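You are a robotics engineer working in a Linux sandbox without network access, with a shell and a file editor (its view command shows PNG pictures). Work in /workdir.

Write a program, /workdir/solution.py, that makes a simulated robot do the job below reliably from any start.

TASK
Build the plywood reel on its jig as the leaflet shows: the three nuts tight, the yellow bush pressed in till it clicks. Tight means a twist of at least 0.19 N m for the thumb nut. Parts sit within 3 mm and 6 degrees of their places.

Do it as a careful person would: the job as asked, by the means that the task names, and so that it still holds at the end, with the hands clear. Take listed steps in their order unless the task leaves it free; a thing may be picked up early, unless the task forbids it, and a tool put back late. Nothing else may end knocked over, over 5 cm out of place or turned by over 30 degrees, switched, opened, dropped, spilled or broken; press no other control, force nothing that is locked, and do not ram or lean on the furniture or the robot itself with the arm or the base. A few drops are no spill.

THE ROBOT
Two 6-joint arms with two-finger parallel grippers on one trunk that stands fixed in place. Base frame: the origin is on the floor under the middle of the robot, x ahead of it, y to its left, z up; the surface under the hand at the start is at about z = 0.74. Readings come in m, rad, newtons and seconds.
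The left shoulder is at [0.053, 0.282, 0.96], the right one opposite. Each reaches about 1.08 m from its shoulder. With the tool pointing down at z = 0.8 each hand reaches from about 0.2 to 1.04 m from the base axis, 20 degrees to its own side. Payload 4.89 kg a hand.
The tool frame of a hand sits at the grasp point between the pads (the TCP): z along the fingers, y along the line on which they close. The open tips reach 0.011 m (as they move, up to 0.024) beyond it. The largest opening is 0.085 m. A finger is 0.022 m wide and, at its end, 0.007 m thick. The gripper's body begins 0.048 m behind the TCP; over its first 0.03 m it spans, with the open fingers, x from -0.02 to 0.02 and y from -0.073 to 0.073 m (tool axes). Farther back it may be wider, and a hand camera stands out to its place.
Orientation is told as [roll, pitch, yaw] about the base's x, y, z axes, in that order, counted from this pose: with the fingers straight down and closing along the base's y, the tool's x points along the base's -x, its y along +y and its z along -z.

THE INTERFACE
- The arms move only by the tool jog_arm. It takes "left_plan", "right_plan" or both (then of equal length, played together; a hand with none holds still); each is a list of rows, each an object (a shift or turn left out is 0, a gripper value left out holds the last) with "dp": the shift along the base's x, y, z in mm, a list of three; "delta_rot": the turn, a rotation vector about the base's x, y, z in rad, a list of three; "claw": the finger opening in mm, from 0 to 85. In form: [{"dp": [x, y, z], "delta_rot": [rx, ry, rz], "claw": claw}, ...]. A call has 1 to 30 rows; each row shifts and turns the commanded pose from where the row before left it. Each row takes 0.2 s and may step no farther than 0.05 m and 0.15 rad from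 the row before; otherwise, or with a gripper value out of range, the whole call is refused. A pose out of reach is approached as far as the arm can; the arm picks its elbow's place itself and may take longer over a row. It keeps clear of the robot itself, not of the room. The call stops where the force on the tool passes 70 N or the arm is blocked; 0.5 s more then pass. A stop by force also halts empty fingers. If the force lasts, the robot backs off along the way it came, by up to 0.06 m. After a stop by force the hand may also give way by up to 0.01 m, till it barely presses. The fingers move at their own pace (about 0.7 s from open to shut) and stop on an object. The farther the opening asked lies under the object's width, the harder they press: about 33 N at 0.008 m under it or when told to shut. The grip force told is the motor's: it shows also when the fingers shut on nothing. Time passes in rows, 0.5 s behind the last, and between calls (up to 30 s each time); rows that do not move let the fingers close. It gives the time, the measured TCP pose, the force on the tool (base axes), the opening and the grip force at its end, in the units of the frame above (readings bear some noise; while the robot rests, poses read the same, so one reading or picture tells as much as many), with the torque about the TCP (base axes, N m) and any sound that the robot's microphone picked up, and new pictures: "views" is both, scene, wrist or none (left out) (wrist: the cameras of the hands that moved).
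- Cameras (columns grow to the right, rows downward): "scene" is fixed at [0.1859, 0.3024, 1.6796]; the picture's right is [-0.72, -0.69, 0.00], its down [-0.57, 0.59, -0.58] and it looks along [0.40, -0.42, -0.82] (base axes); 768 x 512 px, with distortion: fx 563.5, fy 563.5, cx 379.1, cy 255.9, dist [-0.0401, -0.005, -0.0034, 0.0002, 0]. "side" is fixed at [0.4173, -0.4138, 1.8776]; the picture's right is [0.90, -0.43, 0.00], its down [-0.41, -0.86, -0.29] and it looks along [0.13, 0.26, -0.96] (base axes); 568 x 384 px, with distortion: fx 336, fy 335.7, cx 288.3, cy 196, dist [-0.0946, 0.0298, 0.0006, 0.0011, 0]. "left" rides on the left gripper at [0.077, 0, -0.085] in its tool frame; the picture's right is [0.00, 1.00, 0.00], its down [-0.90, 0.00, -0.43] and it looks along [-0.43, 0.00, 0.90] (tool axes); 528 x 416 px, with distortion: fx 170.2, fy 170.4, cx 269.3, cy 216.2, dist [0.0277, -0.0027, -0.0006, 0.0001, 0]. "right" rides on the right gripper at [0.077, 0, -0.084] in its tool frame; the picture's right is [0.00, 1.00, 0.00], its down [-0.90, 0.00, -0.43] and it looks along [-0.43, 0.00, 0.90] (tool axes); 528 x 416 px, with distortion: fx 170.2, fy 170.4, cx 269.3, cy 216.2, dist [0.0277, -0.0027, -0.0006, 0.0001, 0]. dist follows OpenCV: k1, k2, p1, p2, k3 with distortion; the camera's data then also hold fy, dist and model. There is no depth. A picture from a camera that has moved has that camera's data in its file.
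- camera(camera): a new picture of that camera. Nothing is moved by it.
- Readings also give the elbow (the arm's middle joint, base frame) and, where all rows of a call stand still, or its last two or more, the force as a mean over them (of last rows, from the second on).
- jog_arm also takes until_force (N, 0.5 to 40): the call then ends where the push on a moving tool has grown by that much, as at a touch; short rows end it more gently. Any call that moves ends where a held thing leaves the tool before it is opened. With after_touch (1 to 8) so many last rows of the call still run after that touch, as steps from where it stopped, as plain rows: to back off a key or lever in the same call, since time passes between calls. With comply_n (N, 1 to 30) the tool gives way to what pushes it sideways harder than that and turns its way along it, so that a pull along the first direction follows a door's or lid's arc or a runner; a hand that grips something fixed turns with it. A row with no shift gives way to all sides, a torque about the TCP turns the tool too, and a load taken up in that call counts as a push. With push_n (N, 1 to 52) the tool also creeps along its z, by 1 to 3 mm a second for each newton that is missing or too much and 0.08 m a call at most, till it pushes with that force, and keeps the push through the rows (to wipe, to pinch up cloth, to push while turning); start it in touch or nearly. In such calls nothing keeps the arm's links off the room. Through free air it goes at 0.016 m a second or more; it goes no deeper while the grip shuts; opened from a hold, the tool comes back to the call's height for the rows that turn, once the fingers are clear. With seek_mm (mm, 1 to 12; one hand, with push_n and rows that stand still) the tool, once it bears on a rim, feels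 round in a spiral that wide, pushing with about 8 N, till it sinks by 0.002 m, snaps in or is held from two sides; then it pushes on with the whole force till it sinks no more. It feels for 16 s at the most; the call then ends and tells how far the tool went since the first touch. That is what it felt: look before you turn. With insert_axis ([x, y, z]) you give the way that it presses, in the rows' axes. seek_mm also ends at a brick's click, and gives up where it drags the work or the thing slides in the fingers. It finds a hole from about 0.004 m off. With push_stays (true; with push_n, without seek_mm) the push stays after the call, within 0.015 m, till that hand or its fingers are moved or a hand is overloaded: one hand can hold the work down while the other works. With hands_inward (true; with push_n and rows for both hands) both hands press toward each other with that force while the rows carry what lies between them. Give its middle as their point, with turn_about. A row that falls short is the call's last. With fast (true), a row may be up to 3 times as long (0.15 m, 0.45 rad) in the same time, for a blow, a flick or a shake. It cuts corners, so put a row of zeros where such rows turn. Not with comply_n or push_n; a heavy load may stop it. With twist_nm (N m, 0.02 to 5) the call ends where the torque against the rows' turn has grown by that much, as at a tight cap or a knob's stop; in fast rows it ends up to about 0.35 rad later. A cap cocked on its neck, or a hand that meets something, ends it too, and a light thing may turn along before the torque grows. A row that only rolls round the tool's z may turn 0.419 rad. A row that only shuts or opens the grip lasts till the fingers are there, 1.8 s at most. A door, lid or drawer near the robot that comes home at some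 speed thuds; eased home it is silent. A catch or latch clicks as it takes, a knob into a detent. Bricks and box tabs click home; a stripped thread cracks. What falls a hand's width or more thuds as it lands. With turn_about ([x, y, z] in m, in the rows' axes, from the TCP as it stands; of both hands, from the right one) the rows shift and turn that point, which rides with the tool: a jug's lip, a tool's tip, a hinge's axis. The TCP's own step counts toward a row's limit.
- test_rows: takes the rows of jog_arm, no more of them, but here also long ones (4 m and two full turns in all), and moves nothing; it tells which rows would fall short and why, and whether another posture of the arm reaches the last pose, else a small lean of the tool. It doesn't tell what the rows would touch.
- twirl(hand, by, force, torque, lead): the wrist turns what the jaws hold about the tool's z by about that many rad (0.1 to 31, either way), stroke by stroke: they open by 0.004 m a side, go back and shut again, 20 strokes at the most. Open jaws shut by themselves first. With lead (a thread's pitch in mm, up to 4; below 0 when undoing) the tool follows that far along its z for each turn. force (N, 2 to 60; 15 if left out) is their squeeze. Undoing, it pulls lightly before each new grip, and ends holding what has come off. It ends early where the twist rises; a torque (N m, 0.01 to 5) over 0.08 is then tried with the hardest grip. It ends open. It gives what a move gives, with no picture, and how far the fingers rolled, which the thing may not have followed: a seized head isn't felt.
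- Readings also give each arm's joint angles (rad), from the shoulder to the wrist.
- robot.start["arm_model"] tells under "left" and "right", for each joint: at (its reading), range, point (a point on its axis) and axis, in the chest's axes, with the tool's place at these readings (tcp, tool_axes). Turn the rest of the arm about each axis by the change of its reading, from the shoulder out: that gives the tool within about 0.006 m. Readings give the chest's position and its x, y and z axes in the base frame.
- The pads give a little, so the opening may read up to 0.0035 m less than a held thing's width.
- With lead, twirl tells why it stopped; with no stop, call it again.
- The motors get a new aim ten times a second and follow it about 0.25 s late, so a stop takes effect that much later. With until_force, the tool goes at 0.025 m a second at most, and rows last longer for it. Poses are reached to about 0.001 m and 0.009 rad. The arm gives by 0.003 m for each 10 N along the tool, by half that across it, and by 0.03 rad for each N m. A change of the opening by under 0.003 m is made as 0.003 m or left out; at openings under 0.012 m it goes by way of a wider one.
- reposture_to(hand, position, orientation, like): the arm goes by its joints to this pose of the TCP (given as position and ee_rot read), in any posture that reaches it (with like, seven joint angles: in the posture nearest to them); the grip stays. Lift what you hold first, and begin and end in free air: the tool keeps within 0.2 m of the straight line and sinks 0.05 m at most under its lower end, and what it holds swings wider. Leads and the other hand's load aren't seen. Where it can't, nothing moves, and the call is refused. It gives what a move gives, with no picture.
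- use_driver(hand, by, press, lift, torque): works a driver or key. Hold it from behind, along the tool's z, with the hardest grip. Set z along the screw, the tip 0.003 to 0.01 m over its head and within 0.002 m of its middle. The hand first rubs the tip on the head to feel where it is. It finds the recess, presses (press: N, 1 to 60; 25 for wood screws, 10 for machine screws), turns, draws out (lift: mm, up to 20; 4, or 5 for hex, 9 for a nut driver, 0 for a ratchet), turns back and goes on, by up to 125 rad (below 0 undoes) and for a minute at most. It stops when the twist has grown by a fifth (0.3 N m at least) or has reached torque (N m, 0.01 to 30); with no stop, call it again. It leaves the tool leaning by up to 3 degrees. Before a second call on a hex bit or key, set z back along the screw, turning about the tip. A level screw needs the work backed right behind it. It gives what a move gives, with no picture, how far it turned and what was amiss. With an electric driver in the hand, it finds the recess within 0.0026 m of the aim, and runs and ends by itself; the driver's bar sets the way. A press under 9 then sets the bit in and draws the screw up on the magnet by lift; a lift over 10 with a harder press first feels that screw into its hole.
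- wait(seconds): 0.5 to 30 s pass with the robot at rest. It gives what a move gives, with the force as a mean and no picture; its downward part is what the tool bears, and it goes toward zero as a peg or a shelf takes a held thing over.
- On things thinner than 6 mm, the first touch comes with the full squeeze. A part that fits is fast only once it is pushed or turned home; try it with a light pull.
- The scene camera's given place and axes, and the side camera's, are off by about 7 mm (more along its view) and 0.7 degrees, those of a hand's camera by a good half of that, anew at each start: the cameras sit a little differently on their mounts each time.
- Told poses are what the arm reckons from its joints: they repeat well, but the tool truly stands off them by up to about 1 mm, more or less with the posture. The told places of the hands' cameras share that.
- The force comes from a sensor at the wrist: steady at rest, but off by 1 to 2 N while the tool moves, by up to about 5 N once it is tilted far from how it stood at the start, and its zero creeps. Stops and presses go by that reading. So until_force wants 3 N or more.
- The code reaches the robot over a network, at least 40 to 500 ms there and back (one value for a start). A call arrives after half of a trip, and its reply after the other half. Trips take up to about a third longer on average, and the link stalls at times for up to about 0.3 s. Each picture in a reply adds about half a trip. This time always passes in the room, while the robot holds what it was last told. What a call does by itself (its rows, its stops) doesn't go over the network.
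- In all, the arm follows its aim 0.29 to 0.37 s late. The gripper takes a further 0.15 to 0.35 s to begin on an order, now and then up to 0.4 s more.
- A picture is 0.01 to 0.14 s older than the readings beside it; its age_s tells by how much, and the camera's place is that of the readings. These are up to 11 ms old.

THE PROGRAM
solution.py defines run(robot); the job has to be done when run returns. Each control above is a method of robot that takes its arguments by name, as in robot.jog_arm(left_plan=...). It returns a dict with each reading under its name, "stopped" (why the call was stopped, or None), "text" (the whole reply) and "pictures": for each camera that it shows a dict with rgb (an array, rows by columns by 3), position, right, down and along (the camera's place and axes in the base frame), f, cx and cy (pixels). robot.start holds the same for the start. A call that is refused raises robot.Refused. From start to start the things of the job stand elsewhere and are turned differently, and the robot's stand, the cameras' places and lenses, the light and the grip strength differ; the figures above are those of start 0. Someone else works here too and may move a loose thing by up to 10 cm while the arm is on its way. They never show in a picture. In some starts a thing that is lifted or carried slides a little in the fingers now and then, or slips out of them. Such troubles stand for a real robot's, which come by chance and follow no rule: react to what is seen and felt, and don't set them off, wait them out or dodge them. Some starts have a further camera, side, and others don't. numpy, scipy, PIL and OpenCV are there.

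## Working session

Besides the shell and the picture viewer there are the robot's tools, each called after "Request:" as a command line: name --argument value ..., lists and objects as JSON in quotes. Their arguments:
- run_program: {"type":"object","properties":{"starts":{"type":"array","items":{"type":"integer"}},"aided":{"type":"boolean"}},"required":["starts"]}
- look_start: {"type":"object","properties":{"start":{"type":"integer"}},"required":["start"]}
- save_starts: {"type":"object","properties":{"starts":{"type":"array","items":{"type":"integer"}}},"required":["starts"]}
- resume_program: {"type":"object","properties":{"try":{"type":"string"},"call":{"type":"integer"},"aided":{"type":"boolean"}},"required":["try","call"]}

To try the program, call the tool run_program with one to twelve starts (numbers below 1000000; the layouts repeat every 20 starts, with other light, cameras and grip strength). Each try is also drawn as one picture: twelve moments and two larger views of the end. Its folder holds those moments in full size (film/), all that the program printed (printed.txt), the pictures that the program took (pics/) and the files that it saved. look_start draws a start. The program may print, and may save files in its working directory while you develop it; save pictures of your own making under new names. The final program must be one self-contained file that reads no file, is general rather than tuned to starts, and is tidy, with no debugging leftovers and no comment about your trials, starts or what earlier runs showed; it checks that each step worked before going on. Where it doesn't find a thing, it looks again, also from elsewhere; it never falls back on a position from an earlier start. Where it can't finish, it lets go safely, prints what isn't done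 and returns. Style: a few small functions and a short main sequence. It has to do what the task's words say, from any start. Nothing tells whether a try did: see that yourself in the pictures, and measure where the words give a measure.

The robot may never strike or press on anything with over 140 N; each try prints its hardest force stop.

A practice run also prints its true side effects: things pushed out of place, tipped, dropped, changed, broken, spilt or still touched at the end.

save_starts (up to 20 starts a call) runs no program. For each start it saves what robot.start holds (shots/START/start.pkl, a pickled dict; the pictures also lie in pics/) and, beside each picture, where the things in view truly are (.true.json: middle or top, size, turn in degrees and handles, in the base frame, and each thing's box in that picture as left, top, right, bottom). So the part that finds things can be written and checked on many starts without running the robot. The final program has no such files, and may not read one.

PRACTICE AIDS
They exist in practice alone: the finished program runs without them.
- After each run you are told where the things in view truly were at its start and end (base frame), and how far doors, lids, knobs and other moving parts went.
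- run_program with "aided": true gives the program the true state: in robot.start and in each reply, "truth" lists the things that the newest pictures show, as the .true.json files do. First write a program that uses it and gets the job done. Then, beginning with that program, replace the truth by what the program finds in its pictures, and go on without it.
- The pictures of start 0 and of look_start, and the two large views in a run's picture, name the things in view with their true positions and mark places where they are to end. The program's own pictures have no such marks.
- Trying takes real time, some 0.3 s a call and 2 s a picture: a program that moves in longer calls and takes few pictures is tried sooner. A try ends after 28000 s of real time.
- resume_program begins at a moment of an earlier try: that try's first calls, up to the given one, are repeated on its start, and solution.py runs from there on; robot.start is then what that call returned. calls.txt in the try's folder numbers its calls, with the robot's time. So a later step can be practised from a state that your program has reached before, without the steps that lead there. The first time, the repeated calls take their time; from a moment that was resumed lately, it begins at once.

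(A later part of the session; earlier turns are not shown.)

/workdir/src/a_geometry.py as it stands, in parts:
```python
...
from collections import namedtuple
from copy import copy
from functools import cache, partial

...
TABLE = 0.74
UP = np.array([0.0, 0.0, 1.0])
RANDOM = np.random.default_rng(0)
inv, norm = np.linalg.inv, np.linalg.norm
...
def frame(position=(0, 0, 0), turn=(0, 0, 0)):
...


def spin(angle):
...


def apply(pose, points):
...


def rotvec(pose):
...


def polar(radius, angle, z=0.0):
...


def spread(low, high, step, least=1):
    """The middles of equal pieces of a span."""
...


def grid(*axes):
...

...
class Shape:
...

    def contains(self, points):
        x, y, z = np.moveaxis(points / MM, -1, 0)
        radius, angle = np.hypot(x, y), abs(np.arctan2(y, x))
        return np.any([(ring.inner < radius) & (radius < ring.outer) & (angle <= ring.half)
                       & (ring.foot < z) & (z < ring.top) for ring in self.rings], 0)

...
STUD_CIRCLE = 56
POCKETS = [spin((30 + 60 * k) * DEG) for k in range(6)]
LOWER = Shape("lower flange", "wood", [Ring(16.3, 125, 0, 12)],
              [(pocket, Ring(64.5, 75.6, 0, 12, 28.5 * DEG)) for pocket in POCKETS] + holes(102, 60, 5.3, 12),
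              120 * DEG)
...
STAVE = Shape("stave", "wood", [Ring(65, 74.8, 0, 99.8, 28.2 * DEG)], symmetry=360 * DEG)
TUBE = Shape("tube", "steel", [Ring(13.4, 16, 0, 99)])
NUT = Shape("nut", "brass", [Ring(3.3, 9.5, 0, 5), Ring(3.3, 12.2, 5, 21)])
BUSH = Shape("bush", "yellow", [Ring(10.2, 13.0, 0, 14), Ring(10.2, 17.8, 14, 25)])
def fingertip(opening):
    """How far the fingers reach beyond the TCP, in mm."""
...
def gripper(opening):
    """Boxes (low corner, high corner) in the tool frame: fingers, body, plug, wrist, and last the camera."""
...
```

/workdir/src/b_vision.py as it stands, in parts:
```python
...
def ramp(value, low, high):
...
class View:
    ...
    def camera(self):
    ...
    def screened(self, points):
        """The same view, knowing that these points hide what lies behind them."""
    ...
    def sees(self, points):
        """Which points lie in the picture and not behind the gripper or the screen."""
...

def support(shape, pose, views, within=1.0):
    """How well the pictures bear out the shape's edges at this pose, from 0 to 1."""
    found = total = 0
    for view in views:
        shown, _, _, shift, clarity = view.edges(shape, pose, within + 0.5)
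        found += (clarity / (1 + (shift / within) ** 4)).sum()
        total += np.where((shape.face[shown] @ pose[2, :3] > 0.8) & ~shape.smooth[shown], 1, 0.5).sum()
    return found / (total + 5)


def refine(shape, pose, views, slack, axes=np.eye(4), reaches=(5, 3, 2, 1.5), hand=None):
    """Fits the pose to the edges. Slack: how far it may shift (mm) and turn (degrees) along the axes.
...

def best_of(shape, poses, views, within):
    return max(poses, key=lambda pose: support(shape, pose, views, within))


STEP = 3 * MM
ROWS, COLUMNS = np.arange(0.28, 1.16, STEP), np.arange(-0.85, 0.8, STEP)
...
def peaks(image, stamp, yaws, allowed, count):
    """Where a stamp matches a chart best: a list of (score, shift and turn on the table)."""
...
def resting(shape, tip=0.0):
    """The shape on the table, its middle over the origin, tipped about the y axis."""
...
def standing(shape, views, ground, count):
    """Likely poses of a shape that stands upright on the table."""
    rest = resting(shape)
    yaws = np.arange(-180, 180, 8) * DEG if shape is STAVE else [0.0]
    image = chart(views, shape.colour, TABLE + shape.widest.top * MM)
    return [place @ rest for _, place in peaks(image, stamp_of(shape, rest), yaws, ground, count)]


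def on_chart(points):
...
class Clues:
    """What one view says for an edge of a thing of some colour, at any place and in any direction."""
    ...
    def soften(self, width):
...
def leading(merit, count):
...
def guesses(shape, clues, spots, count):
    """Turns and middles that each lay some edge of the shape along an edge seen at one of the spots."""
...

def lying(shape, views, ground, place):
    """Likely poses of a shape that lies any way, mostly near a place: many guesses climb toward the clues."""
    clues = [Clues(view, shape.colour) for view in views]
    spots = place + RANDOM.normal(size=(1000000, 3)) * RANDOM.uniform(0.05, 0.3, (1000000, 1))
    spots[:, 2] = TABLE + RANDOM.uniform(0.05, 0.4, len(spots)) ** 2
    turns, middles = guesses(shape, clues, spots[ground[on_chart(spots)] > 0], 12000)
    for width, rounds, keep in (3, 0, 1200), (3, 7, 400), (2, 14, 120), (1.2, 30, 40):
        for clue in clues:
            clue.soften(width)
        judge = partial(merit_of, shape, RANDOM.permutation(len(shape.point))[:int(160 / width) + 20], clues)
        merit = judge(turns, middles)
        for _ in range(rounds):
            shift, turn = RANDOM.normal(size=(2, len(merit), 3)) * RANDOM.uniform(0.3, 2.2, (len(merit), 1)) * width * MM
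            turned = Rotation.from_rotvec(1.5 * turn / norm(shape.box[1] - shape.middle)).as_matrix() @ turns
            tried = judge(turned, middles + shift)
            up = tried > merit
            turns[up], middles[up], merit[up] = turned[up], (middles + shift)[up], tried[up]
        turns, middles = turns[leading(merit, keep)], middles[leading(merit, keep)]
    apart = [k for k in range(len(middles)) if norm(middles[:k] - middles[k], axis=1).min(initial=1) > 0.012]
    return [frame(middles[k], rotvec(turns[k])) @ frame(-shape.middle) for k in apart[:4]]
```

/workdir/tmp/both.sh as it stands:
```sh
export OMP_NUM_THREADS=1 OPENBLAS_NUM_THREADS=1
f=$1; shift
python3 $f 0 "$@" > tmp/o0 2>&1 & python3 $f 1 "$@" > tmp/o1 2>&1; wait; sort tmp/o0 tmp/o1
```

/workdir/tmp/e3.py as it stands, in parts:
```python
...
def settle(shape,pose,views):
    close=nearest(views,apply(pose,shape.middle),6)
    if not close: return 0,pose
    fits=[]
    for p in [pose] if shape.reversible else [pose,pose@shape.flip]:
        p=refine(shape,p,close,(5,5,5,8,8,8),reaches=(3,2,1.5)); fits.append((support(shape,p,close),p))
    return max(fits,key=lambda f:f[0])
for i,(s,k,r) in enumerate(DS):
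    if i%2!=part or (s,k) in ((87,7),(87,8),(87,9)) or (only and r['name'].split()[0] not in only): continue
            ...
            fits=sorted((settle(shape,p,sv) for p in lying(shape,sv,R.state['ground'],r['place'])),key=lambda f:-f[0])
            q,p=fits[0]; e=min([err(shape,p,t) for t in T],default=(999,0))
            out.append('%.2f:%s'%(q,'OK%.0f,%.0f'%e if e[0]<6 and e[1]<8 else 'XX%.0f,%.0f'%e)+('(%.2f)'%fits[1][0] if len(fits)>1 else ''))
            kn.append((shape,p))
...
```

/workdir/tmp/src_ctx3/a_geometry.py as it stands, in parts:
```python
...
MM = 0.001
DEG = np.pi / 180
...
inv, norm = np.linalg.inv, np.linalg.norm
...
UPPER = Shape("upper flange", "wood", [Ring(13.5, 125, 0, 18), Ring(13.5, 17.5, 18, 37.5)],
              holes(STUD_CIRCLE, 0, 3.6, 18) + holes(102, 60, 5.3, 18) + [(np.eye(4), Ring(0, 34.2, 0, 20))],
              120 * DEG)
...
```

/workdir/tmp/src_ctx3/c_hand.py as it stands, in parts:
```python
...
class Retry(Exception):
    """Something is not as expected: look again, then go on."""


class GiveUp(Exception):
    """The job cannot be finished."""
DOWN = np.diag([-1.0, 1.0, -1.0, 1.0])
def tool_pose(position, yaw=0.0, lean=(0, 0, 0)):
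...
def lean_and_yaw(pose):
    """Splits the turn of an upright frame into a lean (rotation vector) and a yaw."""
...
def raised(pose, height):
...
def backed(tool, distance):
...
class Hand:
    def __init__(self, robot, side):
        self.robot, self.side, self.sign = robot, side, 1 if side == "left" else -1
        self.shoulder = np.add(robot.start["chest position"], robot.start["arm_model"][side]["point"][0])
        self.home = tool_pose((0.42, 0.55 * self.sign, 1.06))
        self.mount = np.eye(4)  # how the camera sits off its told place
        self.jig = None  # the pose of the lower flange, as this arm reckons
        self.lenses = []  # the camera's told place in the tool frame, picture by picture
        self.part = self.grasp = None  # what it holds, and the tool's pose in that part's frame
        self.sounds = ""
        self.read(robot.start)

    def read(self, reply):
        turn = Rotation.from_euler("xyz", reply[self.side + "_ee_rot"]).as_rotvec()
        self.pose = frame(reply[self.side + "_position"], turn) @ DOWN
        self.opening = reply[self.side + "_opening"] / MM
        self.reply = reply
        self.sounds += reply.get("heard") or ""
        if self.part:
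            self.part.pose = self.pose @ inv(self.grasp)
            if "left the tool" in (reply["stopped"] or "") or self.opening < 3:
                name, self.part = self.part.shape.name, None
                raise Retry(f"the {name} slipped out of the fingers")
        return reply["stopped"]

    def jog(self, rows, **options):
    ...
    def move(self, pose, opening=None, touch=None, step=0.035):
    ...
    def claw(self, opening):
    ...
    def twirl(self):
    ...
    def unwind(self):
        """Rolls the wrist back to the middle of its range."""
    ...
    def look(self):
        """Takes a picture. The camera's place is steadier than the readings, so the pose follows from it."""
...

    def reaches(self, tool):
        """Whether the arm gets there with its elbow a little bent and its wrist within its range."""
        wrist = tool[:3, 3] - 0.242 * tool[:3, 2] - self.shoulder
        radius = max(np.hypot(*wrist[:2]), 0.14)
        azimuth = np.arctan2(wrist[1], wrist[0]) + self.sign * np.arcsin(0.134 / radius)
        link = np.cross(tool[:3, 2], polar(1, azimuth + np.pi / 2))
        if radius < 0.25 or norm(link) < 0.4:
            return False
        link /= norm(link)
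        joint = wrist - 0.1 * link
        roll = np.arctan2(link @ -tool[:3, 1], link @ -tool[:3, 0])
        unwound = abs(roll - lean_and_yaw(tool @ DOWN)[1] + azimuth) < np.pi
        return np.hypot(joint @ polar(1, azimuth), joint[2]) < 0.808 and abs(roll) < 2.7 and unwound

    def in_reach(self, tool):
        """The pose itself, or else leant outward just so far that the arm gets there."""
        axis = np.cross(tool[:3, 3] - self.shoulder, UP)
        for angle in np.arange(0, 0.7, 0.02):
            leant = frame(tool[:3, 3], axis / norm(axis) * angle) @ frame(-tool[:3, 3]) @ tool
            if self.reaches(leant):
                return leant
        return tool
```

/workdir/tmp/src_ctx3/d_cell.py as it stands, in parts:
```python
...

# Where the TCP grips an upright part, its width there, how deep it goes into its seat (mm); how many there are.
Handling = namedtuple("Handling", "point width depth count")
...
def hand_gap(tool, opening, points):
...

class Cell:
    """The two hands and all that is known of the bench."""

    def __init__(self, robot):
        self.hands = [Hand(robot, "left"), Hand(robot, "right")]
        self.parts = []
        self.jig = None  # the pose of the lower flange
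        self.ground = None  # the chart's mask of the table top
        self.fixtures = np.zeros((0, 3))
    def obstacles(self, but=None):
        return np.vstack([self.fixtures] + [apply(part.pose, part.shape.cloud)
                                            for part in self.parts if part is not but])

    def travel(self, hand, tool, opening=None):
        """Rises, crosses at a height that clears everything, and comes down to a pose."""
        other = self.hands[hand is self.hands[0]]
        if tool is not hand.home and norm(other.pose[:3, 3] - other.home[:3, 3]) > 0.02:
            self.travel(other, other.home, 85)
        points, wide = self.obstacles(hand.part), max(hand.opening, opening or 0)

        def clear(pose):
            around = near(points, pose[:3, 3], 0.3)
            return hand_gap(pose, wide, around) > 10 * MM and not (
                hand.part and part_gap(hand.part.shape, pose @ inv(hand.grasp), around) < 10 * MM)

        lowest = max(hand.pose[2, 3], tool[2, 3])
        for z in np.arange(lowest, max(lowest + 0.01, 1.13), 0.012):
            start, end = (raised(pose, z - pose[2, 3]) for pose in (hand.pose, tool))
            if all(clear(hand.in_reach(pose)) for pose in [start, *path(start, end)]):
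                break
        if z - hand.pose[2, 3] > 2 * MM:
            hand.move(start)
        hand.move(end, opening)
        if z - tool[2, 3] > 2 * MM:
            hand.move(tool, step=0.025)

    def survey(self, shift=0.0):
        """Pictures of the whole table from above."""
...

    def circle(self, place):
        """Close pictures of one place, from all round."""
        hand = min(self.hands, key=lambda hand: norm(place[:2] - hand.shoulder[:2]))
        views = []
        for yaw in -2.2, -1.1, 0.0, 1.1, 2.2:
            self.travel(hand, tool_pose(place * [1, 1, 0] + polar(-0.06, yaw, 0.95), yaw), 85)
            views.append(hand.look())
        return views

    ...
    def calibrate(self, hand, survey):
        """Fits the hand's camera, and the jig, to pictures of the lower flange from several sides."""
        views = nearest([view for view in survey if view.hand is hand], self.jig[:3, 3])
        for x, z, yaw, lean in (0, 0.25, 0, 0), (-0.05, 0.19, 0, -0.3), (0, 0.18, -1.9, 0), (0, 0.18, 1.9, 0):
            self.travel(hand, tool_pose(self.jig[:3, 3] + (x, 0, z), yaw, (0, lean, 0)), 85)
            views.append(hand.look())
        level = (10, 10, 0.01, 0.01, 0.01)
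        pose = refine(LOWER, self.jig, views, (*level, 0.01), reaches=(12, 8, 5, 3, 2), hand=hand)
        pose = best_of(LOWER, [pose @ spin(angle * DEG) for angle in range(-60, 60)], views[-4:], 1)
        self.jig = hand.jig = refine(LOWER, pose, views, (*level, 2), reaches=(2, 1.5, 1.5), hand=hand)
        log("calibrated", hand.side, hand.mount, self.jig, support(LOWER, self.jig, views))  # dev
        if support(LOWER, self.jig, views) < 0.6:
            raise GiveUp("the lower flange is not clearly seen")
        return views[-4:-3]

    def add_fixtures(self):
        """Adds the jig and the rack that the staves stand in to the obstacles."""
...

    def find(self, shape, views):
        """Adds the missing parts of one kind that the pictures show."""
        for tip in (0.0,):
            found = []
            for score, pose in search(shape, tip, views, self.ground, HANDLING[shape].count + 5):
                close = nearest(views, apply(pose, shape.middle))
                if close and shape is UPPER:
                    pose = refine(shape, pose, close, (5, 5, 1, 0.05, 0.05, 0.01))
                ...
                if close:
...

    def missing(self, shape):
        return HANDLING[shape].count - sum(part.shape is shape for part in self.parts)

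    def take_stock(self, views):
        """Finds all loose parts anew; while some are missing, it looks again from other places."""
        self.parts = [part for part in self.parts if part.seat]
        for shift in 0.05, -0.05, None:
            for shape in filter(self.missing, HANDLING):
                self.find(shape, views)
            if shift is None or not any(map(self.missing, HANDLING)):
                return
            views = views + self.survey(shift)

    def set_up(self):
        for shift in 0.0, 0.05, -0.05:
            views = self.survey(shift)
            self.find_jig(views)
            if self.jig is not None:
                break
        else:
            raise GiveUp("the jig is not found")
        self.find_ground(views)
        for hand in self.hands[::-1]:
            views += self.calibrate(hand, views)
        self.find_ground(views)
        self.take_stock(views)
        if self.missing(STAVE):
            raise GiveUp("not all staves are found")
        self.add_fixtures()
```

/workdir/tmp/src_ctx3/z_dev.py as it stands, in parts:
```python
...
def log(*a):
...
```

```bash
cd /workdir && python3 - <<'EOF'
p='src/b_vision.py'; s=open(p).read()
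i=s.index("    turns, middles = guesses(shape")
s=s[:i]+'''    turns, middles = guesses(shape, clues, spots[ground[on_chart(spots)] > 0], 16000)
    for width, rounds, keep, crowd in (3, 0, 1500, 1500), (3, 7, 400, 20), (2, 14, 120, 8), (1.2, 30, 6, 1):
        for clue in clues:
            clue.soften(width)
        judge = partial(merit_of, shape, RANDOM.permutation(len(shape.point))[:int(160 / width) + 30], clues)
        merit = judge(turns, middles)
        for _ in range(rounds):
            shift, turn = RANDOM.normal(size=(2, len(merit), 3)) * RANDOM.uniform(0.3, 2.2, (len(merit), 1)) * width * MM
            turned = Rotation.from_rotvec(1.5 * turn / norm(shape.box[1] - shape.middle)).as_matrix() @ turns
            tried = judge(turned, middles + shift)
            up = tried > merit
            turns[up], middles[up], merit[up] = turned[up], (middles + shift)[up], tried[up]
        kept = [k for k in leading(merit, 1500)
                if ((norm(middles - middles[k], axis=1) < 0.015) & (merit > merit[k])).sum() < crowd][:keep]
        turns, middles = turns[kept], middles[kept]
    return [frame(middle, rotvec(turn)) @ frame(-shape.middle) for turn, middle in zip(turns, middles)]
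'''
s=s.replace('''def support(shape, pose, views, within=1.0):
    """How well the pictures bear out the shape's edges at this pose, from 0 to 1."""
''','''def support(shape, pose, views, within=1.0, doubt=5):
    """How well the pictures bear out the shape's edges at this pose, from 0 to 1; doubt asks for many of them."""
''').replace("return found / (total + 5)","return found / (total + doubt)")
open(p,'w').write(s)
p='tmp/e3.py'; s=open(p).read()
s=s.replace("fits.append((support(shape,p,close),p))","p=best_of(shape,[p@spin(a*DEG) for a in range(-60,60,3)],close[:3],1) if shape is UPPER else p; fits.append((support(shape,p,close,doubt=len(shape.point)/3),p,support(shape,p,close)))").replace("return 0,pose","return 0,pose,0").replace("q,p=fits[0]","q,p,u=fits[0]").replace("'%.2f:%s'%(q,","'%.2f/%.2f:%s'%(q,u,")
s=s.replace("for i,(s,k,r) in enumerate(DS):","print({n:len(x.point) for n,x in SH.items()})\nfor i,(s,k,r) in enumerate([d for d in DS if d[:2] in ((82,4),(83,3),(83,4),(87,0),(87,1),(87,3),(87,4),(87,6),(88,0),(88,1),(95,0),(95,1),(95,3))]):")
open(p,'w').write(s)
EOF
timeout 570 sh tmp/both.sh tmp/e3.py || sort tmp/o0 tmp/o1
```

```text
82 4 nut [0, 90, 0] | survey 0.62/0.86:OK1,4(0.53) 0.53/0.81:OK1,5(0.40) 0.41/0.60:XX4,50(0.38) | all 0.59/0.82:OK0,3(0.56) 0.56/0.79:OK0,3(0.42) 0.40/0.52:XX3,58(0.32) | 114s
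83 3 upper flange [31] | survey 0.65/0.76:OK1,0(0.62) | all 0.71/0.83:OK1,0(0.27) | 53s
83 4 bush [0] | survey 0.60/0.83:OK1,3 | all 0.63/0.90:OK1,3 | 28s
87 0 tube [90] | survey 0.45/0.80:OK1,1(0.25) | all 0.20/0.35:XX289,7(0.19) | 39s
87 1 stave [98] | survey 0.50/0.59:XX6,0(0.31) | all 0.54/0.71:XX15,1(0.53) | 39s
87 3 stave [54, 98, 90] | survey 0.66/0.79:OK2,0(0.61) 0.61/0.74:OK1,1(0.55) 0.55/0.69:OK1,0(0.44) | all 0.60/0.72:OK1,0(0.55) 0.68/0.82:OK1,0(0.41) 0.56/0.70:OK1,1(0.45) | 115s
87 4 stave [54, 90, 98, 90] | survey 0.70/0.84:OK2,0(0.66) 0.66/0.79:OK2,0(0.61) 0.67/0.84:OK2,0(0.61) | all 0.73/0.86:OK1,0(0.47) 0.73/0.88:OK1,0(0.61) 0.73/0.88:OK1,0(0.61) | 115s
87 6 upper flange [39] | survey 0.58/0.77:OK1,0(0.55) | all 0.63/0.84:OK1,0(0.61) | 48s
88 0 stave [0] | survey 0.26/0.35:XX63,39(0.25) | all 0.39/0.48:XX30,35(0.26) | 43s
88 1 stave [90, 0] | survey 0.63/0.75:OK2,0(0.30) 0.30/0.38:XX33,43(0.27) | all 0.64/0.75:OK1,0(0.33) 0.65/0.78:OK1,0(0.31) | 74s
95 0 tube [0] | survey 0.53/0.80:OK2,0(0.26) | all 0.57/0.83:OK1,0(0.42) | 40s
95 1 stave [90, 24, 22] | survey 0.72/0.89:OK2,0(0.54) 0.60/0.79:OK1,0(0.54) 0.40/0.51:OK6,0(0.31) | all 0.70/0.87:OK1,0(0.43) 0.66/0.85:OK0,0(0.56) 0.56/0.69:OK1,0(0.25) | 110s
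95 3 stave [76, 90, 24, 104, 22] | survey 0.71/0.85:OK2,0(0.58) 0.71/0.89:OK2,0(0.70) 0.61/0.79:OK0,1(0.55) | all 0.65/0.78:OK1,1(0.63) 0.63/0.79:OK0,0(0.52) 0.72/0.91:OK1,1(0.40) | 113s
{'lower flange': 750, 'upper flange': 1040, 'stave': 264, 'tube': 822, 'nut': 481, 'bush': 558}
{'lower flange': 750, 'upper flange': 1040, 'stave': 264, 'tube': 822, 'nut': 481, 'bush': 558}
```

```bash
cd /workdir && python3 - <<'EOF'
p='src/a_geometry.py'; s=open(p).read()
s=s.replace('''    def contains(self, points):''','''    def righted(self, pose):
        """The same pose, with the upper end counted as the top if both ends are alike."""
        return pose @ self.flip if self.reversible and pose[2, 2] < 0 else pose

    def contains(self, points):''')
open(p,'w').write(s)

p='src/b_vision.py'; s=open(p).read()
s=s.replace('''def lying(shape, views, ground, place):
    """Likely poses of a shape that lies any way, mostly near a place: many guesses climb toward the clues."""
    clues = [Clues(view, shape.colour) for view in views]
    spots = place + RANDOM.normal(size=(1000000, 3)) * RANDOM.uniform(0.05, 0.3, (1000000, 1))
''','''def lying(shape, views, ground, place, within):
    """Likely poses of a shape that lies any way round a place: many guesses climb toward the clues."""
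    clues = [Clues(view, shape.colour) for view in views]
    spots = place + RANDOM.normal(size=(1000000, 3)) * RANDOM.uniform(0.03, within, (1000000, 1))
''')
s=s.replace('''def best_of(shape, poses, views, within):
    return max(poses, key=lambda pose: support(shape, pose, views, within))
''','''def best_turn(flange, pose, views):
    """Turns a flange about its axis till its holes match."""
    return max((pose @ spin(angle * DEG) for angle in range(-60, 60)), key=lambda pose: support(flange, pose, views))


def settle(shape, pose, views, tilt):
    """Fits a rough pose."""
    if shape is UPPER:
        pose = best_turn(shape, refine(shape, pose, views, (5, 5, 5, tilt, tilt, 1)), views[:3])
    return refine(shape, pose, views, (4, 4, 4, tilt, tilt, 6), reaches=(3, 2, 1.5))


def nearest(views, point, count=3):
    return sorted(views, key=lambda view: norm(view.camera[:3, 3] - point) - view.sees(point[None])[0])[:count]
''')
s=s.replace('''    """Likely poses of a shape that stands upright on the table."""''','''    """Likely poses of a shape that stands upright on the table, each with its score."""''')
s=s.replace("return [place @ rest for _, place in peaks(","return [(score, place @ rest) for score, place in peaks(")
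open(p,'w').write(s)

p='src/c_hand.py'; s=open(p).read()
s=s.replace('''    """Something is not as expected: look again, then go on."""
''','''    """Something is not as expected: look again, then go on. The part, if one is given, has to be found anew."""

    def __init__(self, reason, part=None):
        super().__init__(reason)
        self.part = part
''')
s=s.replace('''        self.sounds = ""
''','''        self.snags = []  # poses at which something went wrong
        self.sounds = ""
''')
s=s.replace('''        self.reply = reply
''','''        self.reply, self.squeeze = reply, reply[self.side + "_finger_force"]
''')
s=s.replace('''                name, self.part = self.part.shape.name, None
                raise Retry(f"the {name} slipped out of the fingers")''','''                part, self.part = self.part, None
                raise Retry(f"the {part.shape.name} slipped out of the fingers", part)''')
i=s.index("    def reaches(self, tool):"); j=s.index("    def in_reach")
s=s[:i]+'''    def wrist(self, tool):
        """Points along the wrist's housing; None unless the arm gets there with its elbow bent and some roll to spare."""
        wrist = tool[:3, 3] - 0.242 * tool[:3, 2] - self.shoulder
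        radius = max(np.hypot(*wrist[:2]), 0.14)
        azimuth = np.arctan2(wrist[1], wrist[0]) + self.sign * np.arcsin(0.134 / radius)
        across = polar(1, azimuth + np.pi / 2)
        link = np.cross(tool[:3, 2], across)
        if radius < 0.25 or norm(link) < 0.4:
            return None
        link /= norm(link)
        joint = wrist - 0.1 * link
        roll = np.arctan2(link @ -tool[:3, 1], link @ -tool[:3, 0])
        unwound = abs(roll - lean_and_yaw(tool @ DOWN)[1] + azimuth) < np.pi
        if np.hypot(joint @ polar(1, azimuth), joint[2]) < 0.808 and abs(roll) < 2.7 and unwound:
            return self.shoulder + joint + np.outer((-0.01, 0.05, 0.11, 0.15), self.sign * across)
        return None

    def reaches(self, tool):
        return self.wrist(tool) is not None

'''+s[j:]
open(p,'w').write(s)

p='src/d_cell.py'; s=open(p).read()
i=s.index("# Where the TCP grips"); j=s.index("class Cell:")
s=s[:i]+'''# Where the TCP grips an upright part, its width there, and how deep it goes into its seat (mm).
Handling = namedtuple("Handling", "point width depth")
HANDLING = {UPPER: Handling((0, 0, 45), 35, 36), STAVE: Handling((69.5, 0, 89), 11, 6),
            TUBE: Handling((0, 0, 88), 32, 5.5), BUSH: Handling((0, 0, 38.5), 35.5, 12),
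            NUT: Handling((0, 0, 29), 24.5, 12)}

# A part's place in the lower flange's frame.
Seat = namedtuple("Seat", "name shape place")
SEATS = [Seat("tube", TUBE, frame((0, 0, 6.5 * MM))),
         *[Seat(f"stave {n}", STAVE, raised(POCKETS[k], 6 * MM)) for n, k in enumerate((5, 4, 0, 3, 1, 2), 1)],
         Seat("upper flange", UPPER, frame((0, 0, 0.1))),
         *[Seat(f"nut {k + 1}", NUT, frame(polar(STUD_CIRCLE * MM, k * 120 * DEG, 124 * MM))) for k in range(3)],
         Seat("bush", BUSH, frame((0, 0, 125.5 * MM)))]


class Part:
    def __init__(self, shape, pose):
        self.shape, self.pose = shape, shape.righted(pose)
        self.seat = None
        self.rounds = 0  # how often it has been worked on in its seat

    @property
    def middle(self):
        return apply(self.pose, self.shape.middle)

    @property
    def cloud(self):
        return apply(self.pose, self.shape.cloud)

    def off(self, pose):
        return self.middle - apply(pose, self.shape.middle)

    def slack(self, shift, rise):
        """How far a fit may move it; a part that stands upright hardly tilts."""
        if self.pose[2, 2] < np.cos(2 * DEG):
            return shift, shift, rise, 1.5, 1.5, 2
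        return shift, shift, rise, 0.3, 0.3, 0.7 * shift if self.shape.symmetry else 0.01


def gap(boxes, pose, points):
    """How near the points come to boxes at a pose."""
    local = apply(inv(pose), points)
    for axis in 2, 1, 0:
        local = local[(local[:, axis] > boxes[..., axis].min() - 0.02) & (local[:, axis] < boxes[..., axis].max() + 0.02)]
    local = np.ascontiguousarray(local.T)
    return min(np.maximum(low[:, None] - local, local - high[:, None]).max(0).min(initial=0.02) for low, high in boxes)


def table_gap(boxes, pose):
    return pose[2, 3] + (pose[2, :3] * boxes).min(1).sum(1).min() - TABLE


def part_gap(shape, pose, points):
    local = apply(inv(pose), points)
    radial = np.hypot(local[:, 0], local[:, 1]) - shape.widest.outer * MM
    beside = np.maximum(np.maximum(shape.box[0] - local, local - shape.box[1]).max(1), radial).min(initial=1)
    return min(beside, table_gap(shape.box[None], pose))


def near(points, place, radius):
    return points[norm(points[:, :2] - place[:2], axis=1) < radius]


'''+s[j:]
s=s.replace('''        return np.vstack([self.fixtures] + [apply(part.pose, part.shape.cloud)
                                            for part in self.parts if part is not but])
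''','''        return np.vstack([self.fixtures] + [part.cloud for part in self.parts if part is not but])

    def free_spots(self, part):
        """Places on the table with room for a part, the nearest to the jig first."""
        free = self.ground.copy()
        free[on_chart(self.obstacles(part))] = 0
        room = cv2.distanceTransform(free, cv2.DIST_L2, 3)[::15, ::15].ravel() * STEP
        spots = grid(ROWS[::15], COLUMNS[::15], [0])[room > (0.15 if part.shape is UPPER else 0.06)]
        return spots[leading(-norm(spots - self.jig[:3, 3], axis=1), 50)]
''')
s=s.replace('''        points, wide = self.obstacles(hand.part), max(hand.opening, opening or 0)
''','''        points, boxes = self.obstacles(hand.part), gripper(max(hand.opening, opening or 0))
''').replace('''            return hand_gap(pose, wide, around) > 10 * MM and not (''','''            return min(gap(boxes, pose, around), table_gap(boxes, pose)) > 10 * MM and not (''')
s=s.replace('''        pose = best_of(LOWER, [pose @ spin(angle * DEG) for angle in range(-60, 60)], views[-4:], 1)
''','''        pose = best_turn(LOWER, pose, views[-4:])
''')
i=s.index("    def find(self, shape"); j=s.index("    def set_up")
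s=s[:i]+'''    def missing(self, shape):
        return sum(seat.shape is shape for seat in SEATS) - sum(part.shape is shape for part in self.parts)

    def find_standing(self, shape, views):
        """Adds the missing parts of one kind that stand upright."""
        found = []
        for score, pose in standing(shape, views, self.ground, self.missing(shape) + 5):
            close = nearest(views, apply(pose, shape.middle))
            pose = settle(shape, pose, close, 0.3)
            found.append((support(shape, pose, close, 0.8), score, Part(shape, pose)))
        log("found", shape.name, [(round(a, 2), round(b, 2), c.middle) for a, b, c in found])  # dev
        for quality, score, part in sorted(found, key=lambda item: -item[0] - item[1]):
            taken = norm(part.middle - self.jig[:3, 3]) < 0.13 or any(
                norm(part.middle - other.middle) < 0.02 for other in self.parts)
            if quality > 0.5 and self.missing(shape) and not taken:
                self.parts.append(part)

    def best_fit(self, shape, poses, views):
        """Fits rough poses, also shifted and turned over; gives the best as a part, and how well it is borne out."""
        fits = []
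        for pose in poses:
            close = nearest(views, apply(pose, shape.middle), 6)
            others = [frame((0, 0, z)) for z in (-0.012, 0.012)] if shape.reversible else [shape.flip]
            for start in [pose] + [pose @ other for other in others]:
                fit = settle(shape, start, close, 8)
                fits.append((support(shape, fit, close, doubt=len(shape.point) / 3), fit, close))
        _, fit, close = max(fits, key=lambda item: item[0])
        log("best fit", shape.name, apply(fit, shape.middle), np.arccos(fit[2, 2]) / DEG, _, support(shape, fit, close))  # dev
        return Part(shape, fit), support(shape, fit, close)

    def find_any_way(self, shape, views, place):
        """Seeks one part however it lies, and looks closely at the likeliest place. Tells whether it is found."""
        known = self.obstacles()
        seen = [view.screened(known) for view in views]
        poses = lying(shape, seen, self.ground, place, 0.3) + [pose for _, pose in standing(shape, seen, self.ground, 2)]
        guess, _ = self.best_fit(shape, poses, seen)
        views += self.circle(guess)
        seen = [view.screened(known) for view in nearest(views, guess.middle, 9)]
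        part, quality = self.best_fit(shape, [guess.pose] + lying(shape, seen, self.ground, guess.middle, 0.06), seen)
        if quality > 0.6:
            self.parts.append(part)
        return quality > 0.6

    def still_there(self, part, views):
        if part.seat and part.shape.reversible and any(other.seat and other.shape is UPPER for other in self.parts):
            return True
        close = [view.screened(self.obstacles(part)) for view in nearest(views, part.middle, 5)]
        pose = refine(part.shape, part.pose, close, part.slack(2, 2), reaches=(2, 1.5))
        log("still there", part.shape.name, part.middle, part.off(pose) / MM, support(part.shape, pose, close))  # dev
        return support(part.shape, pose, close) > 0.55 and norm(part.off(pose)) < 5 * MM

    def sits(self, part, seat):
        off = part.off(self.jig @ seat.place)
        return part.shape is seat.shape and norm(off[:2]) < 4 * MM and off[2] < 2.5 * MM and part.pose[2, 2] > 0.997

    def take_stock(self, place):
        """Sees which parts are where they were, and seeks the others, first round a place and again from elsewhere."""
        views = self.survey(RANDOM.uniform(-0.03, 0.03))
        self.parts = [part for part in self.parts if self.still_there(part, views)]
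        for shift in 0.05, -0.05, None:
            for shape in HANDLING:
                while self.missing(shape) and self.find_any_way(shape, views, place):
                    part = self.parts[-1]
                    part.seat = next((seat for seat in SEATS if self.sits(part, seat)), None)
            if shift is None or not any(map(self.missing, HANDLING)):
                return
            views += self.survey(shift)

'''+s[j:]
s=s.replace('''        self.take_stock(views)
        if self.missing(STAVE):
            raise GiveUp("not all staves are found")
        self.add_fixtures()
''','''        for shift in 0.05, -0.05, None:
            for shape in filter(self.missing, HANDLING):
                self.find_standing(shape, views)
            if shift is None or not any(map(self.missing, HANDLING)):
                break
            views += self.survey(shift)
        if self.missing(STAVE) > 2:
            raise GiveUp("the staves are not found")
        self.add_fixtures()
''')
s=s.replace('''    def circle(self, place):
        """Close pictures of one place, from all round."""
        hand = min(self.hands, key=lambda hand: norm(place[:2] - hand.shoulder[:2]))
        views = []
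        for yaw in -2.2, -1.1, 0.0, 1.1, 2.2:
            self.travel(hand, tool_pose(place * [1, 1, 0] + polar(-0.06, yaw, 0.95), yaw), 85)
''','''    def circle(self, part):
        """Close pictures of a part, from all round."""
        hand = min(self.hands, key=lambda hand: norm(part.middle - hand.shoulder))
        place = np.clip(part.middle * [1, 1, 0], (0.48, -0.7, 0), (0.8, 0.7, 0))
        height = near(np.vstack([self.obstacles(), part.cloud]), place, 0.13)[:, 2].max(initial=0.89) + 0.06
        views = []
        for yaw in -2.2, -1.1, 0.0, 1.1, 2.2:
            self.travel(hand, tool_pose(place + polar(-0.06, yaw, height), yaw), 85)
''')
open(p,'w').write(s)
EOF
cat > src/e_plans.py <<'EOF'


# ---------------------------------------------------------------- planning

# The hand, its pose in the part's frame, the width between its pads, and the pose that the part is taken to.
Plan = namedtuple("Plan", "cost hand grasp width goal")

# Lines along which the pads can hold a part: x, foot, top and width (mm), and the yaws of the closing line.
ROUND = range(0, 360, 30)
LINES = {UPPER: [(0, 20, 37.5, 35, ROUND)], TUBE: [(0, 0, 99, 32, ROUND)], BUSH: [(0, 14, 25, 35.5, ROUND)],
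         NUT: [(0, 5, 21, 24.5, ROUND)], STAVE: [(69.5, 0, 99.8, 11, (90, 270)), (65.9, 0, 99.8, 70.7, (0, 180))]}


def grasps(shape):
    """Tool poses in the part's frame, along its axis, from which it can be put into its seat."""
    yaws = (-90, 90) if shape is STAVE else range(-180, 180, 15)
    return [tool_pose(np.multiply(HANDLING[shape].point, MM), yaw * DEG) for yaw in yaws]


@cache
def holds(shape):
    """All ways to hold a part: (tool pose in its frame, width, length of the line that lies on the pads)."""
    found = []
    for x, foot, top, width, yaws in LINES[shape]:
        line, tip = grid([x], [0], np.arange(foot, top + 0.1)) * MM, fingertip(width)
        for z, yaw, pitch, depth in grid(spread(foot, top, 20, 2), yaws, range(0, 360, 15), (-1, 3, 7, 13)):
            grasp = frame((x * MM, 0, z * MM), yaw * DEG * UP) @ backed(frame(turn=(0, pitch * DEG, 0)), (tip - depth) * MM)
            across, _, along = apply(inv(grasp), line).T / MM
            length = ((abs(across) < 10) & (along < tip - 1) & (along > tip - 25)).sum()
            if length >= 9 and gap(gripper(width + 4), grasp, shape.cloud) > 0:
                found.append((grasp, width, length))
    return found


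def standoff(shape, grasp):
    """How far back from a grasp the fingertips are well clear of the part."""
    x, y, z = apply(inv(grasp), shape.cloud).T
    return 0.04 - z[(abs(x) < 0.015) & (abs(y) < 0.045)].min()


def lean_cost(tool, width):
    """How awkward a tool pose is by its lean and by its nearness to the table."""
    lean = np.arccos(np.clip(-tool[2, 2], -1, 1))
    room = min(table_gap(gripper(opening), tool) for opening in (width, width + 14)) if lean < 58 * DEG else 0
    return 2 * lean ** 2 + ramp(room, 5 * MM, 0) if room > 1 * MM else np.inf


def cost(hand, tool, width, points):
    """How awkward it is to grip at this tool pose, to come to it along the tool's axis and to leave it upward."""
    leaning = lean_cost(tool, width)
    if leaning == np.inf or not hand.reaches(tool) or not hand.reaches(backed(tool, 0.012)):
        return np.inf
    around, boxes = near(points, tool[:3, 3], 0.4), gripper(width + 12)
    room = gap(gripper(width), tool, around)
    for pose in tool, backed(tool, 0.02), backed(tool, 0.04), raised(tool, 0.03), raised(tool, 0.07):
        room = min(room, gap(boxes, pose, around))
        if room < 1 * MM:
            return np.inf
    if any(joint[2] < TABLE + 0.08 or (norm(around - joint, axis=1) < 0.07).any() for joint in hand.wrist(tool)):
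        return np.inf
    snags = sum(norm(snag[:3, 3] - tool[:3, 3]) < 0.06 and norm(rotvec(inv(snag) @ tool)) < 0.3 for snag in hand.snags)
    return (leaning + snags + 3 * ramp(room, 10 * MM, 0) + abs(lean_and_yaw(tool @ DOWN)[1])
            + norm(tool[:3, 3] - hand.shoulder))


def cheapest(plans):
    return sorted((plan for plan in plans if plan.cost < np.inf), key=lambda plan: plan.cost)


def plan_mount(cell, part, start, goal):
    """The ways to take a part from a pose straight to its seat, the best first."""
    shape, width, points = part.shape, HANDLING[part.shape].width, cell.obstacles(part)
    goals = [goal @ spin(angle) for angle in np.arange(0, 2 * np.pi - 0.01, shape.symmetry or 15 * DEG)]
    plans = []
    for hand in cell.hands:
        picks = cheapest(Plan(cost(hand, start @ grasp, width, points), hand, grasp, width, None) for grasp in grasps(shape))
        plans += [pick._replace(cost=pick.cost + cost(hand, goal @ pick.grasp, width, points), goal=goal)
                  for pick in picks[:None if shape.symmetry else 1] for goal in goals]
    return cheapest(plans)


def plan_rest(cell, part, picks, tips):
    """For each free spot, the best way to put a part there, tipped by one of some angles; the best first."""
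    points, rests = cell.obstacles(part), [resting(part.shape, tip) for tip in tips]
    ways = [pick._replace(goal=rest) for pick in picks for rest in rests]
    ways = [(way.cost + lean_cost(way.goal @ way.grasp, way.width), way) for way in ways]
    ways = [way for _, way in sorted(ways, key=lambda item: item[0])[:6]]
    plans = []
    for spot in cell.free_spots(part):
        goals = [(way, frame(spot, yaw * DEG * UP) @ way.goal) for way in ways for yaw in ROUND]
        plans += cheapest(way._replace(cost=way.cost + cost(way.hand, goal @ way.grasp, way.width, points), goal=goal)
                          for way, goal in goals)[:1]
    return cheapest(plans)


def plan_move(cell, part, goal=None):
    """A way to stand a part on a free spot, from which it can go to the goal if there is one.

    Where one grip cannot get it upright, it is laid on its side.
    """
    shape, points = part.shape, cell.obstacles(part)
    if not shape.symmetry:
        part.pose = part.pose @ spin(np.arctan2(part.pose[2, 1], part.pose[2, 0]))
    picks = cheapest(Plan(cost(hand, part.pose @ grasp, width, points) + 20 / length, hand, grasp, width, None)
                     for grasp, width, length in holds(shape) for hand in cell.hands)
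    plans = plan_rest(cell, part, picks, (0, np.pi) if shape.reversible else (0,))
    log("plan_move", shape.name, part.middle, len(picks), len(plans))  # dev
    if not plans and part.pose[2, 2] < 0.9:
        plans, goal = plan_rest(cell, part, picks, (np.pi / 2, -np.pi / 2)), None
    return next((plan for plan in plans if goal is None or plan_mount(cell, part, shape.righted(plan.goal), goal)), None)
EOF
rm src/e_steps.py
cat > src/f_steps.py <<'EOF'


# ---------------------------------------------------------------- picking and placing

def confirm(cell, hand, part, shift, rise):
    """Fits a part to a new picture; it has to be about where it was thought to be."""
    views = [hand.look().screened(cell.obstacles(part))]
    pose = refine(part.shape, part.pose, views, part.slack(shift, rise))
    log("confirm", part.shape.name, inv(part.pose) @ pose, support(part.shape, pose, views))  # dev
    if support(part.shape, pose, views) < 0.45:
        raise Retry(f"the {part.shape.name} is not where it was", part)
    part.pose = pose


def pick(cell, part, plan):
    hand, back = plan.hand, standoff(part.shape, plan.grasp)
    log("pick", hand.side, part.shape.name, plan.cost, plan.width, part.pose @ plan.grasp @ DOWN, plan.goal @ plan.grasp @ DOWN)  # dev
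    cell.travel(hand, backed(part.pose @ plan.grasp, back), plan.width + 14)
    confirm(cell, hand, part, 4, 1.5)
    hand.move(backed(part.pose @ plan.grasp, back - 0.008))
    hand.move(part.pose @ plan.grasp, touch=8)
    confirm(cell, hand, part, 2, 1)
    off = inv(part.pose @ plan.grasp) @ hand.pose
    if norm(off[:3, 3]) > 4.5 * MM:
        raise Retry(f"the fingers met something on their way to the {part.shape.name}")
    hand.claw(0)
    log("gripped", part.shape.name, hand.side, hand.opening, off)  # dev
    if abs(hand.opening - plan.width) > 3.5:
        raise Retry(f"the {part.shape.name} is not in the fingers as it should be", part)
    hand.part, hand.grasp = part, plan.grasp @ frame(off[:3, 3] * [1, 0, 1], rotvec(off) * [0, 1, 0])


def measure_grasp(hand, view, tilt):
    """Finds how the part sits in the fingers. It may have slid between the pads; a stave does so along its arc."""
    shape, held = hand.part.shape, hand.part.pose

    def slid(across, down):
        if shape is STAVE and hand.opening < 20:
            return held @ frame((0, 0, -down * MM), (0, 0, across / HANDLING[STAVE].point[0]))
        return view.tool @ frame((across * MM, 0, down * MM)) @ inv(hand.grasp)

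    def fitted(slide, within):
        pose = refine(shape, slid(*slide), [view], slack, view.tool, (2, 1.5)) if within == 1 else slid(*slide)
        return support(shape, pose, [view], within) - 0.003 * np.dot(slide, slide), pose

    slack = (0.6, 0.5, 0.6, 0.3, tilt, 2 if shape is UPPER else 0.5)
    slides = sorted(grid(np.arange(-7.5, 8, 1.5), np.arange(-3, 8, 1.5)), key=lambda slide: -fitted(slide, 1.5)[0])
    quality, pose = max((fitted(slide, 1) for slide in [(0, 0), *slides[:4]]), key=lambda fit: fit[0])
    log("in hand", shape.name, inv(view.tool) @ pose @ hand.grasp, quality, fitted((0, 0), 1)[0], slides[0])  # dev
    hand.part.pose, hand.grasp = pose, inv(pose) @ view.tool


def release(hand):
    """Opens the fingers and draws them back."""
    back = standoff(hand.part.shape, hand.grasp) if hand.part else 0.04
    hand.part = None
    if hand.squeeze > 3:
        hand.claw(hand.opening + 13)
    hand.move(backed(hand.pose, back))


def set_down(cell, hand, goal):
    """Puts the held part on the table."""
    part = hand.part
    cell.travel(hand, raised(goal, 0.025) @ hand.grasp)
    measure_grasp(hand, hand.look(), 3)
    hand.move(raised(goal, 0.008) @ hand.grasp)
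    stopped = hand.move(raised(goal, -0.004) @ hand.grasp, touch=4)
    log("set down", stopped, inv(goal) @ part.pose)  # dev
    release(hand)
    part.pose = part.shape.righted(goal)
    confirm(cell, hand, part, 3, 1)


def local_goal(hand, place, view):
    """The seat as this picture shows it, on the flange that holds it."""
    shape = hand.part.shape
    base, pose = (UPPER, raised(hand.jig, 0.1)) if shape in (NUT, BUSH) else (LOWER, hand.jig)
    fit = pose if shape is UPPER else refine(base, pose, [view], (0.7, 0.7, 0.01, 0.01, 0.01, 0.2), reaches=(2, 1.5))
    log("base", inv(pose) @ fit, support(base, fit, [view]))  # dev
    return fit @ inv(pose) @ hand.jig @ place


def align(hand, pose):
    """Brings the held part to a pose as exactly as the joints allow."""
    foot = hand.part.shape.middle * [1, 1, 0]
    for _ in range(4):
        hand.move(pose @ hand.grasp)
        hand.look()
        miss = (apply(hand.part.pose, foot) - apply(pose, foot))[:2]
        log("align", miss / MM)  # dev
        if norm(miss) < 0.5 * MM:
            break


def insert(cell, hand, place):
    """Carries the held part to its place on the jig and lowers it in, feeling for the way where it bears."""
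    part, shape = hand.part, hand.part.shape
    depth = HANDLING[shape].depth * MM
    outside = frame((0.015 if shape is STAVE else 0, 0, 0))
    cell.travel(hand, raised(hand.jig @ place @ outside, depth + 0.014) @ hand.grasp)
    for tilt in 0.6, 1.5, 1.5:
        view = hand.look()
        measure_grasp(hand, view, tilt)
        goal = local_goal(hand, place, view)
        hand.move(raised(goal @ outside, depth + 0.008) @ hand.grasp)
        align(hand, raised(goal, depth + 0.004))
        stopped = hand.move(raised(hand.pose, -part.off(goal)[2] - 0.5 * MM), touch=6)
        log("lowered", stopped, part.off(goal)[2] / MM, hand.reply[hand.side + "_wrist_force"])  # dev
        if part.off(goal)[2] > 2 * MM:
            hand.jog([{}, {}], push_n=12, seek_mm=3)
            log("sought", (hand.reply["stopped"] or "")[30:70], part.off(goal)[2] / MM, inv(goal) @ part.pose)  # dev
        if part.off(goal)[2] < 2 * MM:
            return
        hand.move(raised(hand.pose, depth + 0.008 - part.off(goal)[2]))
        outside = np.eye(4)
    raise Retry(f"the {shape.name} does not go into its seat")


def relocate(cell, part, goal=None):
    """Moves a part to a free spot of the table, if there is a way; tells whether there was."""
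    plan = plan_move(cell, part, goal)
    if plan:
        pick(cell, part, plan)
        set_down(cell, plan.hand, plan.goal)
    return plan is not None


def seat_part(cell, part, seat):
    """Takes a part straight to its seat, if there is a way, and sees that it sits; tells whether there was."""
    plans = plan_mount(cell, part, part.pose, cell.jig @ seat.place) if part.shape is seat.shape else []
    for plan in plans[:1]:
        hand, place = plan.hand, inv(cell.jig) @ plan.goal
        pick(cell, part, plan)
        insert(cell, hand, place)
        release(hand)
        part.pose = hand.jig @ place
        confirm(cell, hand, part, 1, 3)
        if not cell.sits(part, seat):
            raise Retry(f"the {part.shape.name} is not down in its seat", part)
        part.seat = seat
    return bool(plans)


def hand_over(cell, place, opening):
    """Brings the better placed hand, pointing down, over a point."""
    plans = cheapest(Plan(cost(hand, tool_pose(place), opening, cell.fixtures), hand, None, opening, None)
                     for hand in cell.hands)
    if not plans:
        raise GiveUp("the reel is out of reach")
    cell.travel(plans[0].hand, tool_pose(place + 0.035 * UP), opening)
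    return plans[0].hand


# ---------------------------------------------------------------- the leaflet's steps

def mount(cell, seat):
    """Fills a seat, or first clears the jig of a fallen part or stands a part where a hand can take it."""
    loose = sorted((part for part in cell.parts if not part.seat), key=lambda part: norm(part.off(cell.jig)[:2]))
    strays = [part for part in loose if len(near(part.cloud, cell.jig[:3, 3], 0.125))]
    fitting = [part for part in loose if part.shape is seat.shape]
    if not (any(seat_part(cell, part, seat) or relocate(cell, part) for part in strays)
            or any(seat_part(cell, part, seat) for part in fitting)
            or any(relocate(cell, part, cell.jig @ seat.place) for part in fitting)):
        raise Retry(f"no {seat.shape.name} is found that a hand can take to its place")


def inspect(cell, seat):
    """Looks everything over before the upper flange hides the barrel."""
    cell.part_in(seat).rounds += 1
    cell.take_stock(cell.jig[:3, 3])


def tighten(cell, seat):
    """Screws a nut down till the twist rises, and sees that it is down on the flange."""
    nut, grip = cell.part_in(seat), np.multiply(HANDLING[NUT].point, MM)
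    hand = hand_over(cell, apply(nut.pose, grip), 38)
    confirm(cell, hand, nut, 1, 1)
    if hand.move(tool_pose(apply(nut.pose, grip)), touch=8):
        raise Retry("the fingers met something on their way to a nut")
    for _ in range(5):
        stop = hand.twirl()
        log("twirled", stop, hand.pose, hand.reply.get("heard"), [l for l in hand.reply["text"].splitlines() if "rolled" in l or "strokes" in l])  # dev
        if stop:
            break
    hand.claw(38)
    hand.unwind()
    hand.move(raised(hand.pose, 0.03))
    nut.pose = raised(hand.jig @ seat.place, -6 * MM)
    confirm(cell, hand, nut, 1, 3)
    if "twist" not in (stop or "") or nut.off(hand.jig @ seat.place)[2] > -2.5 * MM:
        raise Retry("a nut does not come tight", nut)
    nut.rounds += 1


def press(cell, seat):
    """Presses the bush home with the fingertips on its head, till it clicks."""
    bush = cell.part_in(seat)
    tool = tool_pose(apply(bush.pose, (0, 0, BUSH.height + fingertip(18) * MM)))
    hand = hand_over(cell, tool[:3, 3], 18)
    hand.move(raised(tool, 0.008))
    hand.move(raised(tool, -0.002), touch=8)
    hand.jog([{}] * 15, push_n=52)
    log("pressed", inv(tool) @ hand.pose, [h.sounds for h in cell.hands])  # dev
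    hand.move(raised(hand.pose, 0.03), 50)
    confirm(cell, hand, bush, 1, 3)
    if not any("snap" in hand.sounds for hand in cell.hands):
        raise Retry("the bush does not click")
    bush.rounds += 1


# Each step, and how often the part in that seat has been worked on once it is done.
STEPS = [*[(mount, seat, 0) for seat in SEATS[:7]], (inspect, SEATS[6], 1),
         *[(mount, seat, 0) for seat in SEATS[7:11]],
         *[(tighten, seat, rounds) for rounds in (1, 2) for seat in SEATS[8:11]],
         (mount, SEATS[11], 0), (press, SEATS[11], 1)]


def steps_left(cell):
    return [(step, seat) for step, seat, rounds in STEPS if not cell.part_in(seat) or cell.part_in(seat).rounds < rounds]


def let_go(hand):
    """Lowers what the hand holds onto whatever lies below, and takes the hand off."""
    if hand.part:
        hand.move(raised(hand.pose, TABLE - hand.pose[2, 3]), touch=5)
    release(hand)


def recover(cell, fault):
    """After a fault: frees the hand that was at work and finds everything anew."""
    lost = getattr(fault, "part", None)
    hand = max(cell.hands, key=lambda hand: norm(hand.pose[:3, 3] - hand.home[:3, 3]))
    hand.snags.append(hand.pose)
    plans = hand.part and plan_rest(cell, hand.part, [Plan(0, hand, hand.grasp, hand.opening, None)], (0, np.pi)[:1 + hand.part.shape.reversible])
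    if plans:
        set_down(cell, hand, plans[0].goal)
    else:
        let_go(hand)
    cell.parts = [part for part in cell.parts if part is not lost]
    cell.take_stock(hand.snags[-1][:3, 3])


def build(cell, troubles):
    """Works through the steps; after a fault it recovers and goes on with the first step that is left."""
    fault, faults = None, 0
    for _ in range(60):
        if not steps_left(cell):
            return
        try:
            if fault:
                recover(cell, fault)
                fault = None
            else:
                step, seat = steps_left(cell)[0]
                log("STEP", step.__name__, seat.name)  # dev
                step(cell, seat)
        except troubles as error:
            log("RETRY", error)  # dev
            print("RETRY", len(_CALLS), str(error)[:70])  # dev
            fault, faults = error, faults + 1
            if faults > 12:
                raise GiveUp(error) from error


def run(robot):
    cell, troubles = Cell(robot), (Retry, robot.Refused)
    try:
        cell.set_up()
        build(cell, troubles)
    except (GiveUp, *troubles) as reason:
        print("Stopped:", reason)
    for hand in cell.hands:
        with suppress(*troubles):
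            if hand.squeeze > 3:
                let_go(hand)
        with suppress(*troubles):
            cell.travel(hand, hand.home, 85)
    left = [f"{step.__name__} {seat.name}" for step, seat in steps_left(cell)]
    print("Not done: " + ", ".join(dict.fromkeys(left)) if left else "The reel is built.")
EOF
python3 - <<'EOF'
p='/workdir/src/a_geometry.py'; s=open(p).read()
s=s.replace("from copy import copy\n","from contextlib import suppress\nfrom copy import copy\n"); open(p,'w').write(s)
p='/workdir/src/d_cell.py'; s=open(p).read()
s=s.replace('''    def free_spots(self''','''    def part_in(self, seat):
        return next((part for part in self.parts if part.seat is seat), None)

    def free_spots(self'''); open(p,'w').write(s)
EOF
python3 build.py
```

```text
1370 lines
```

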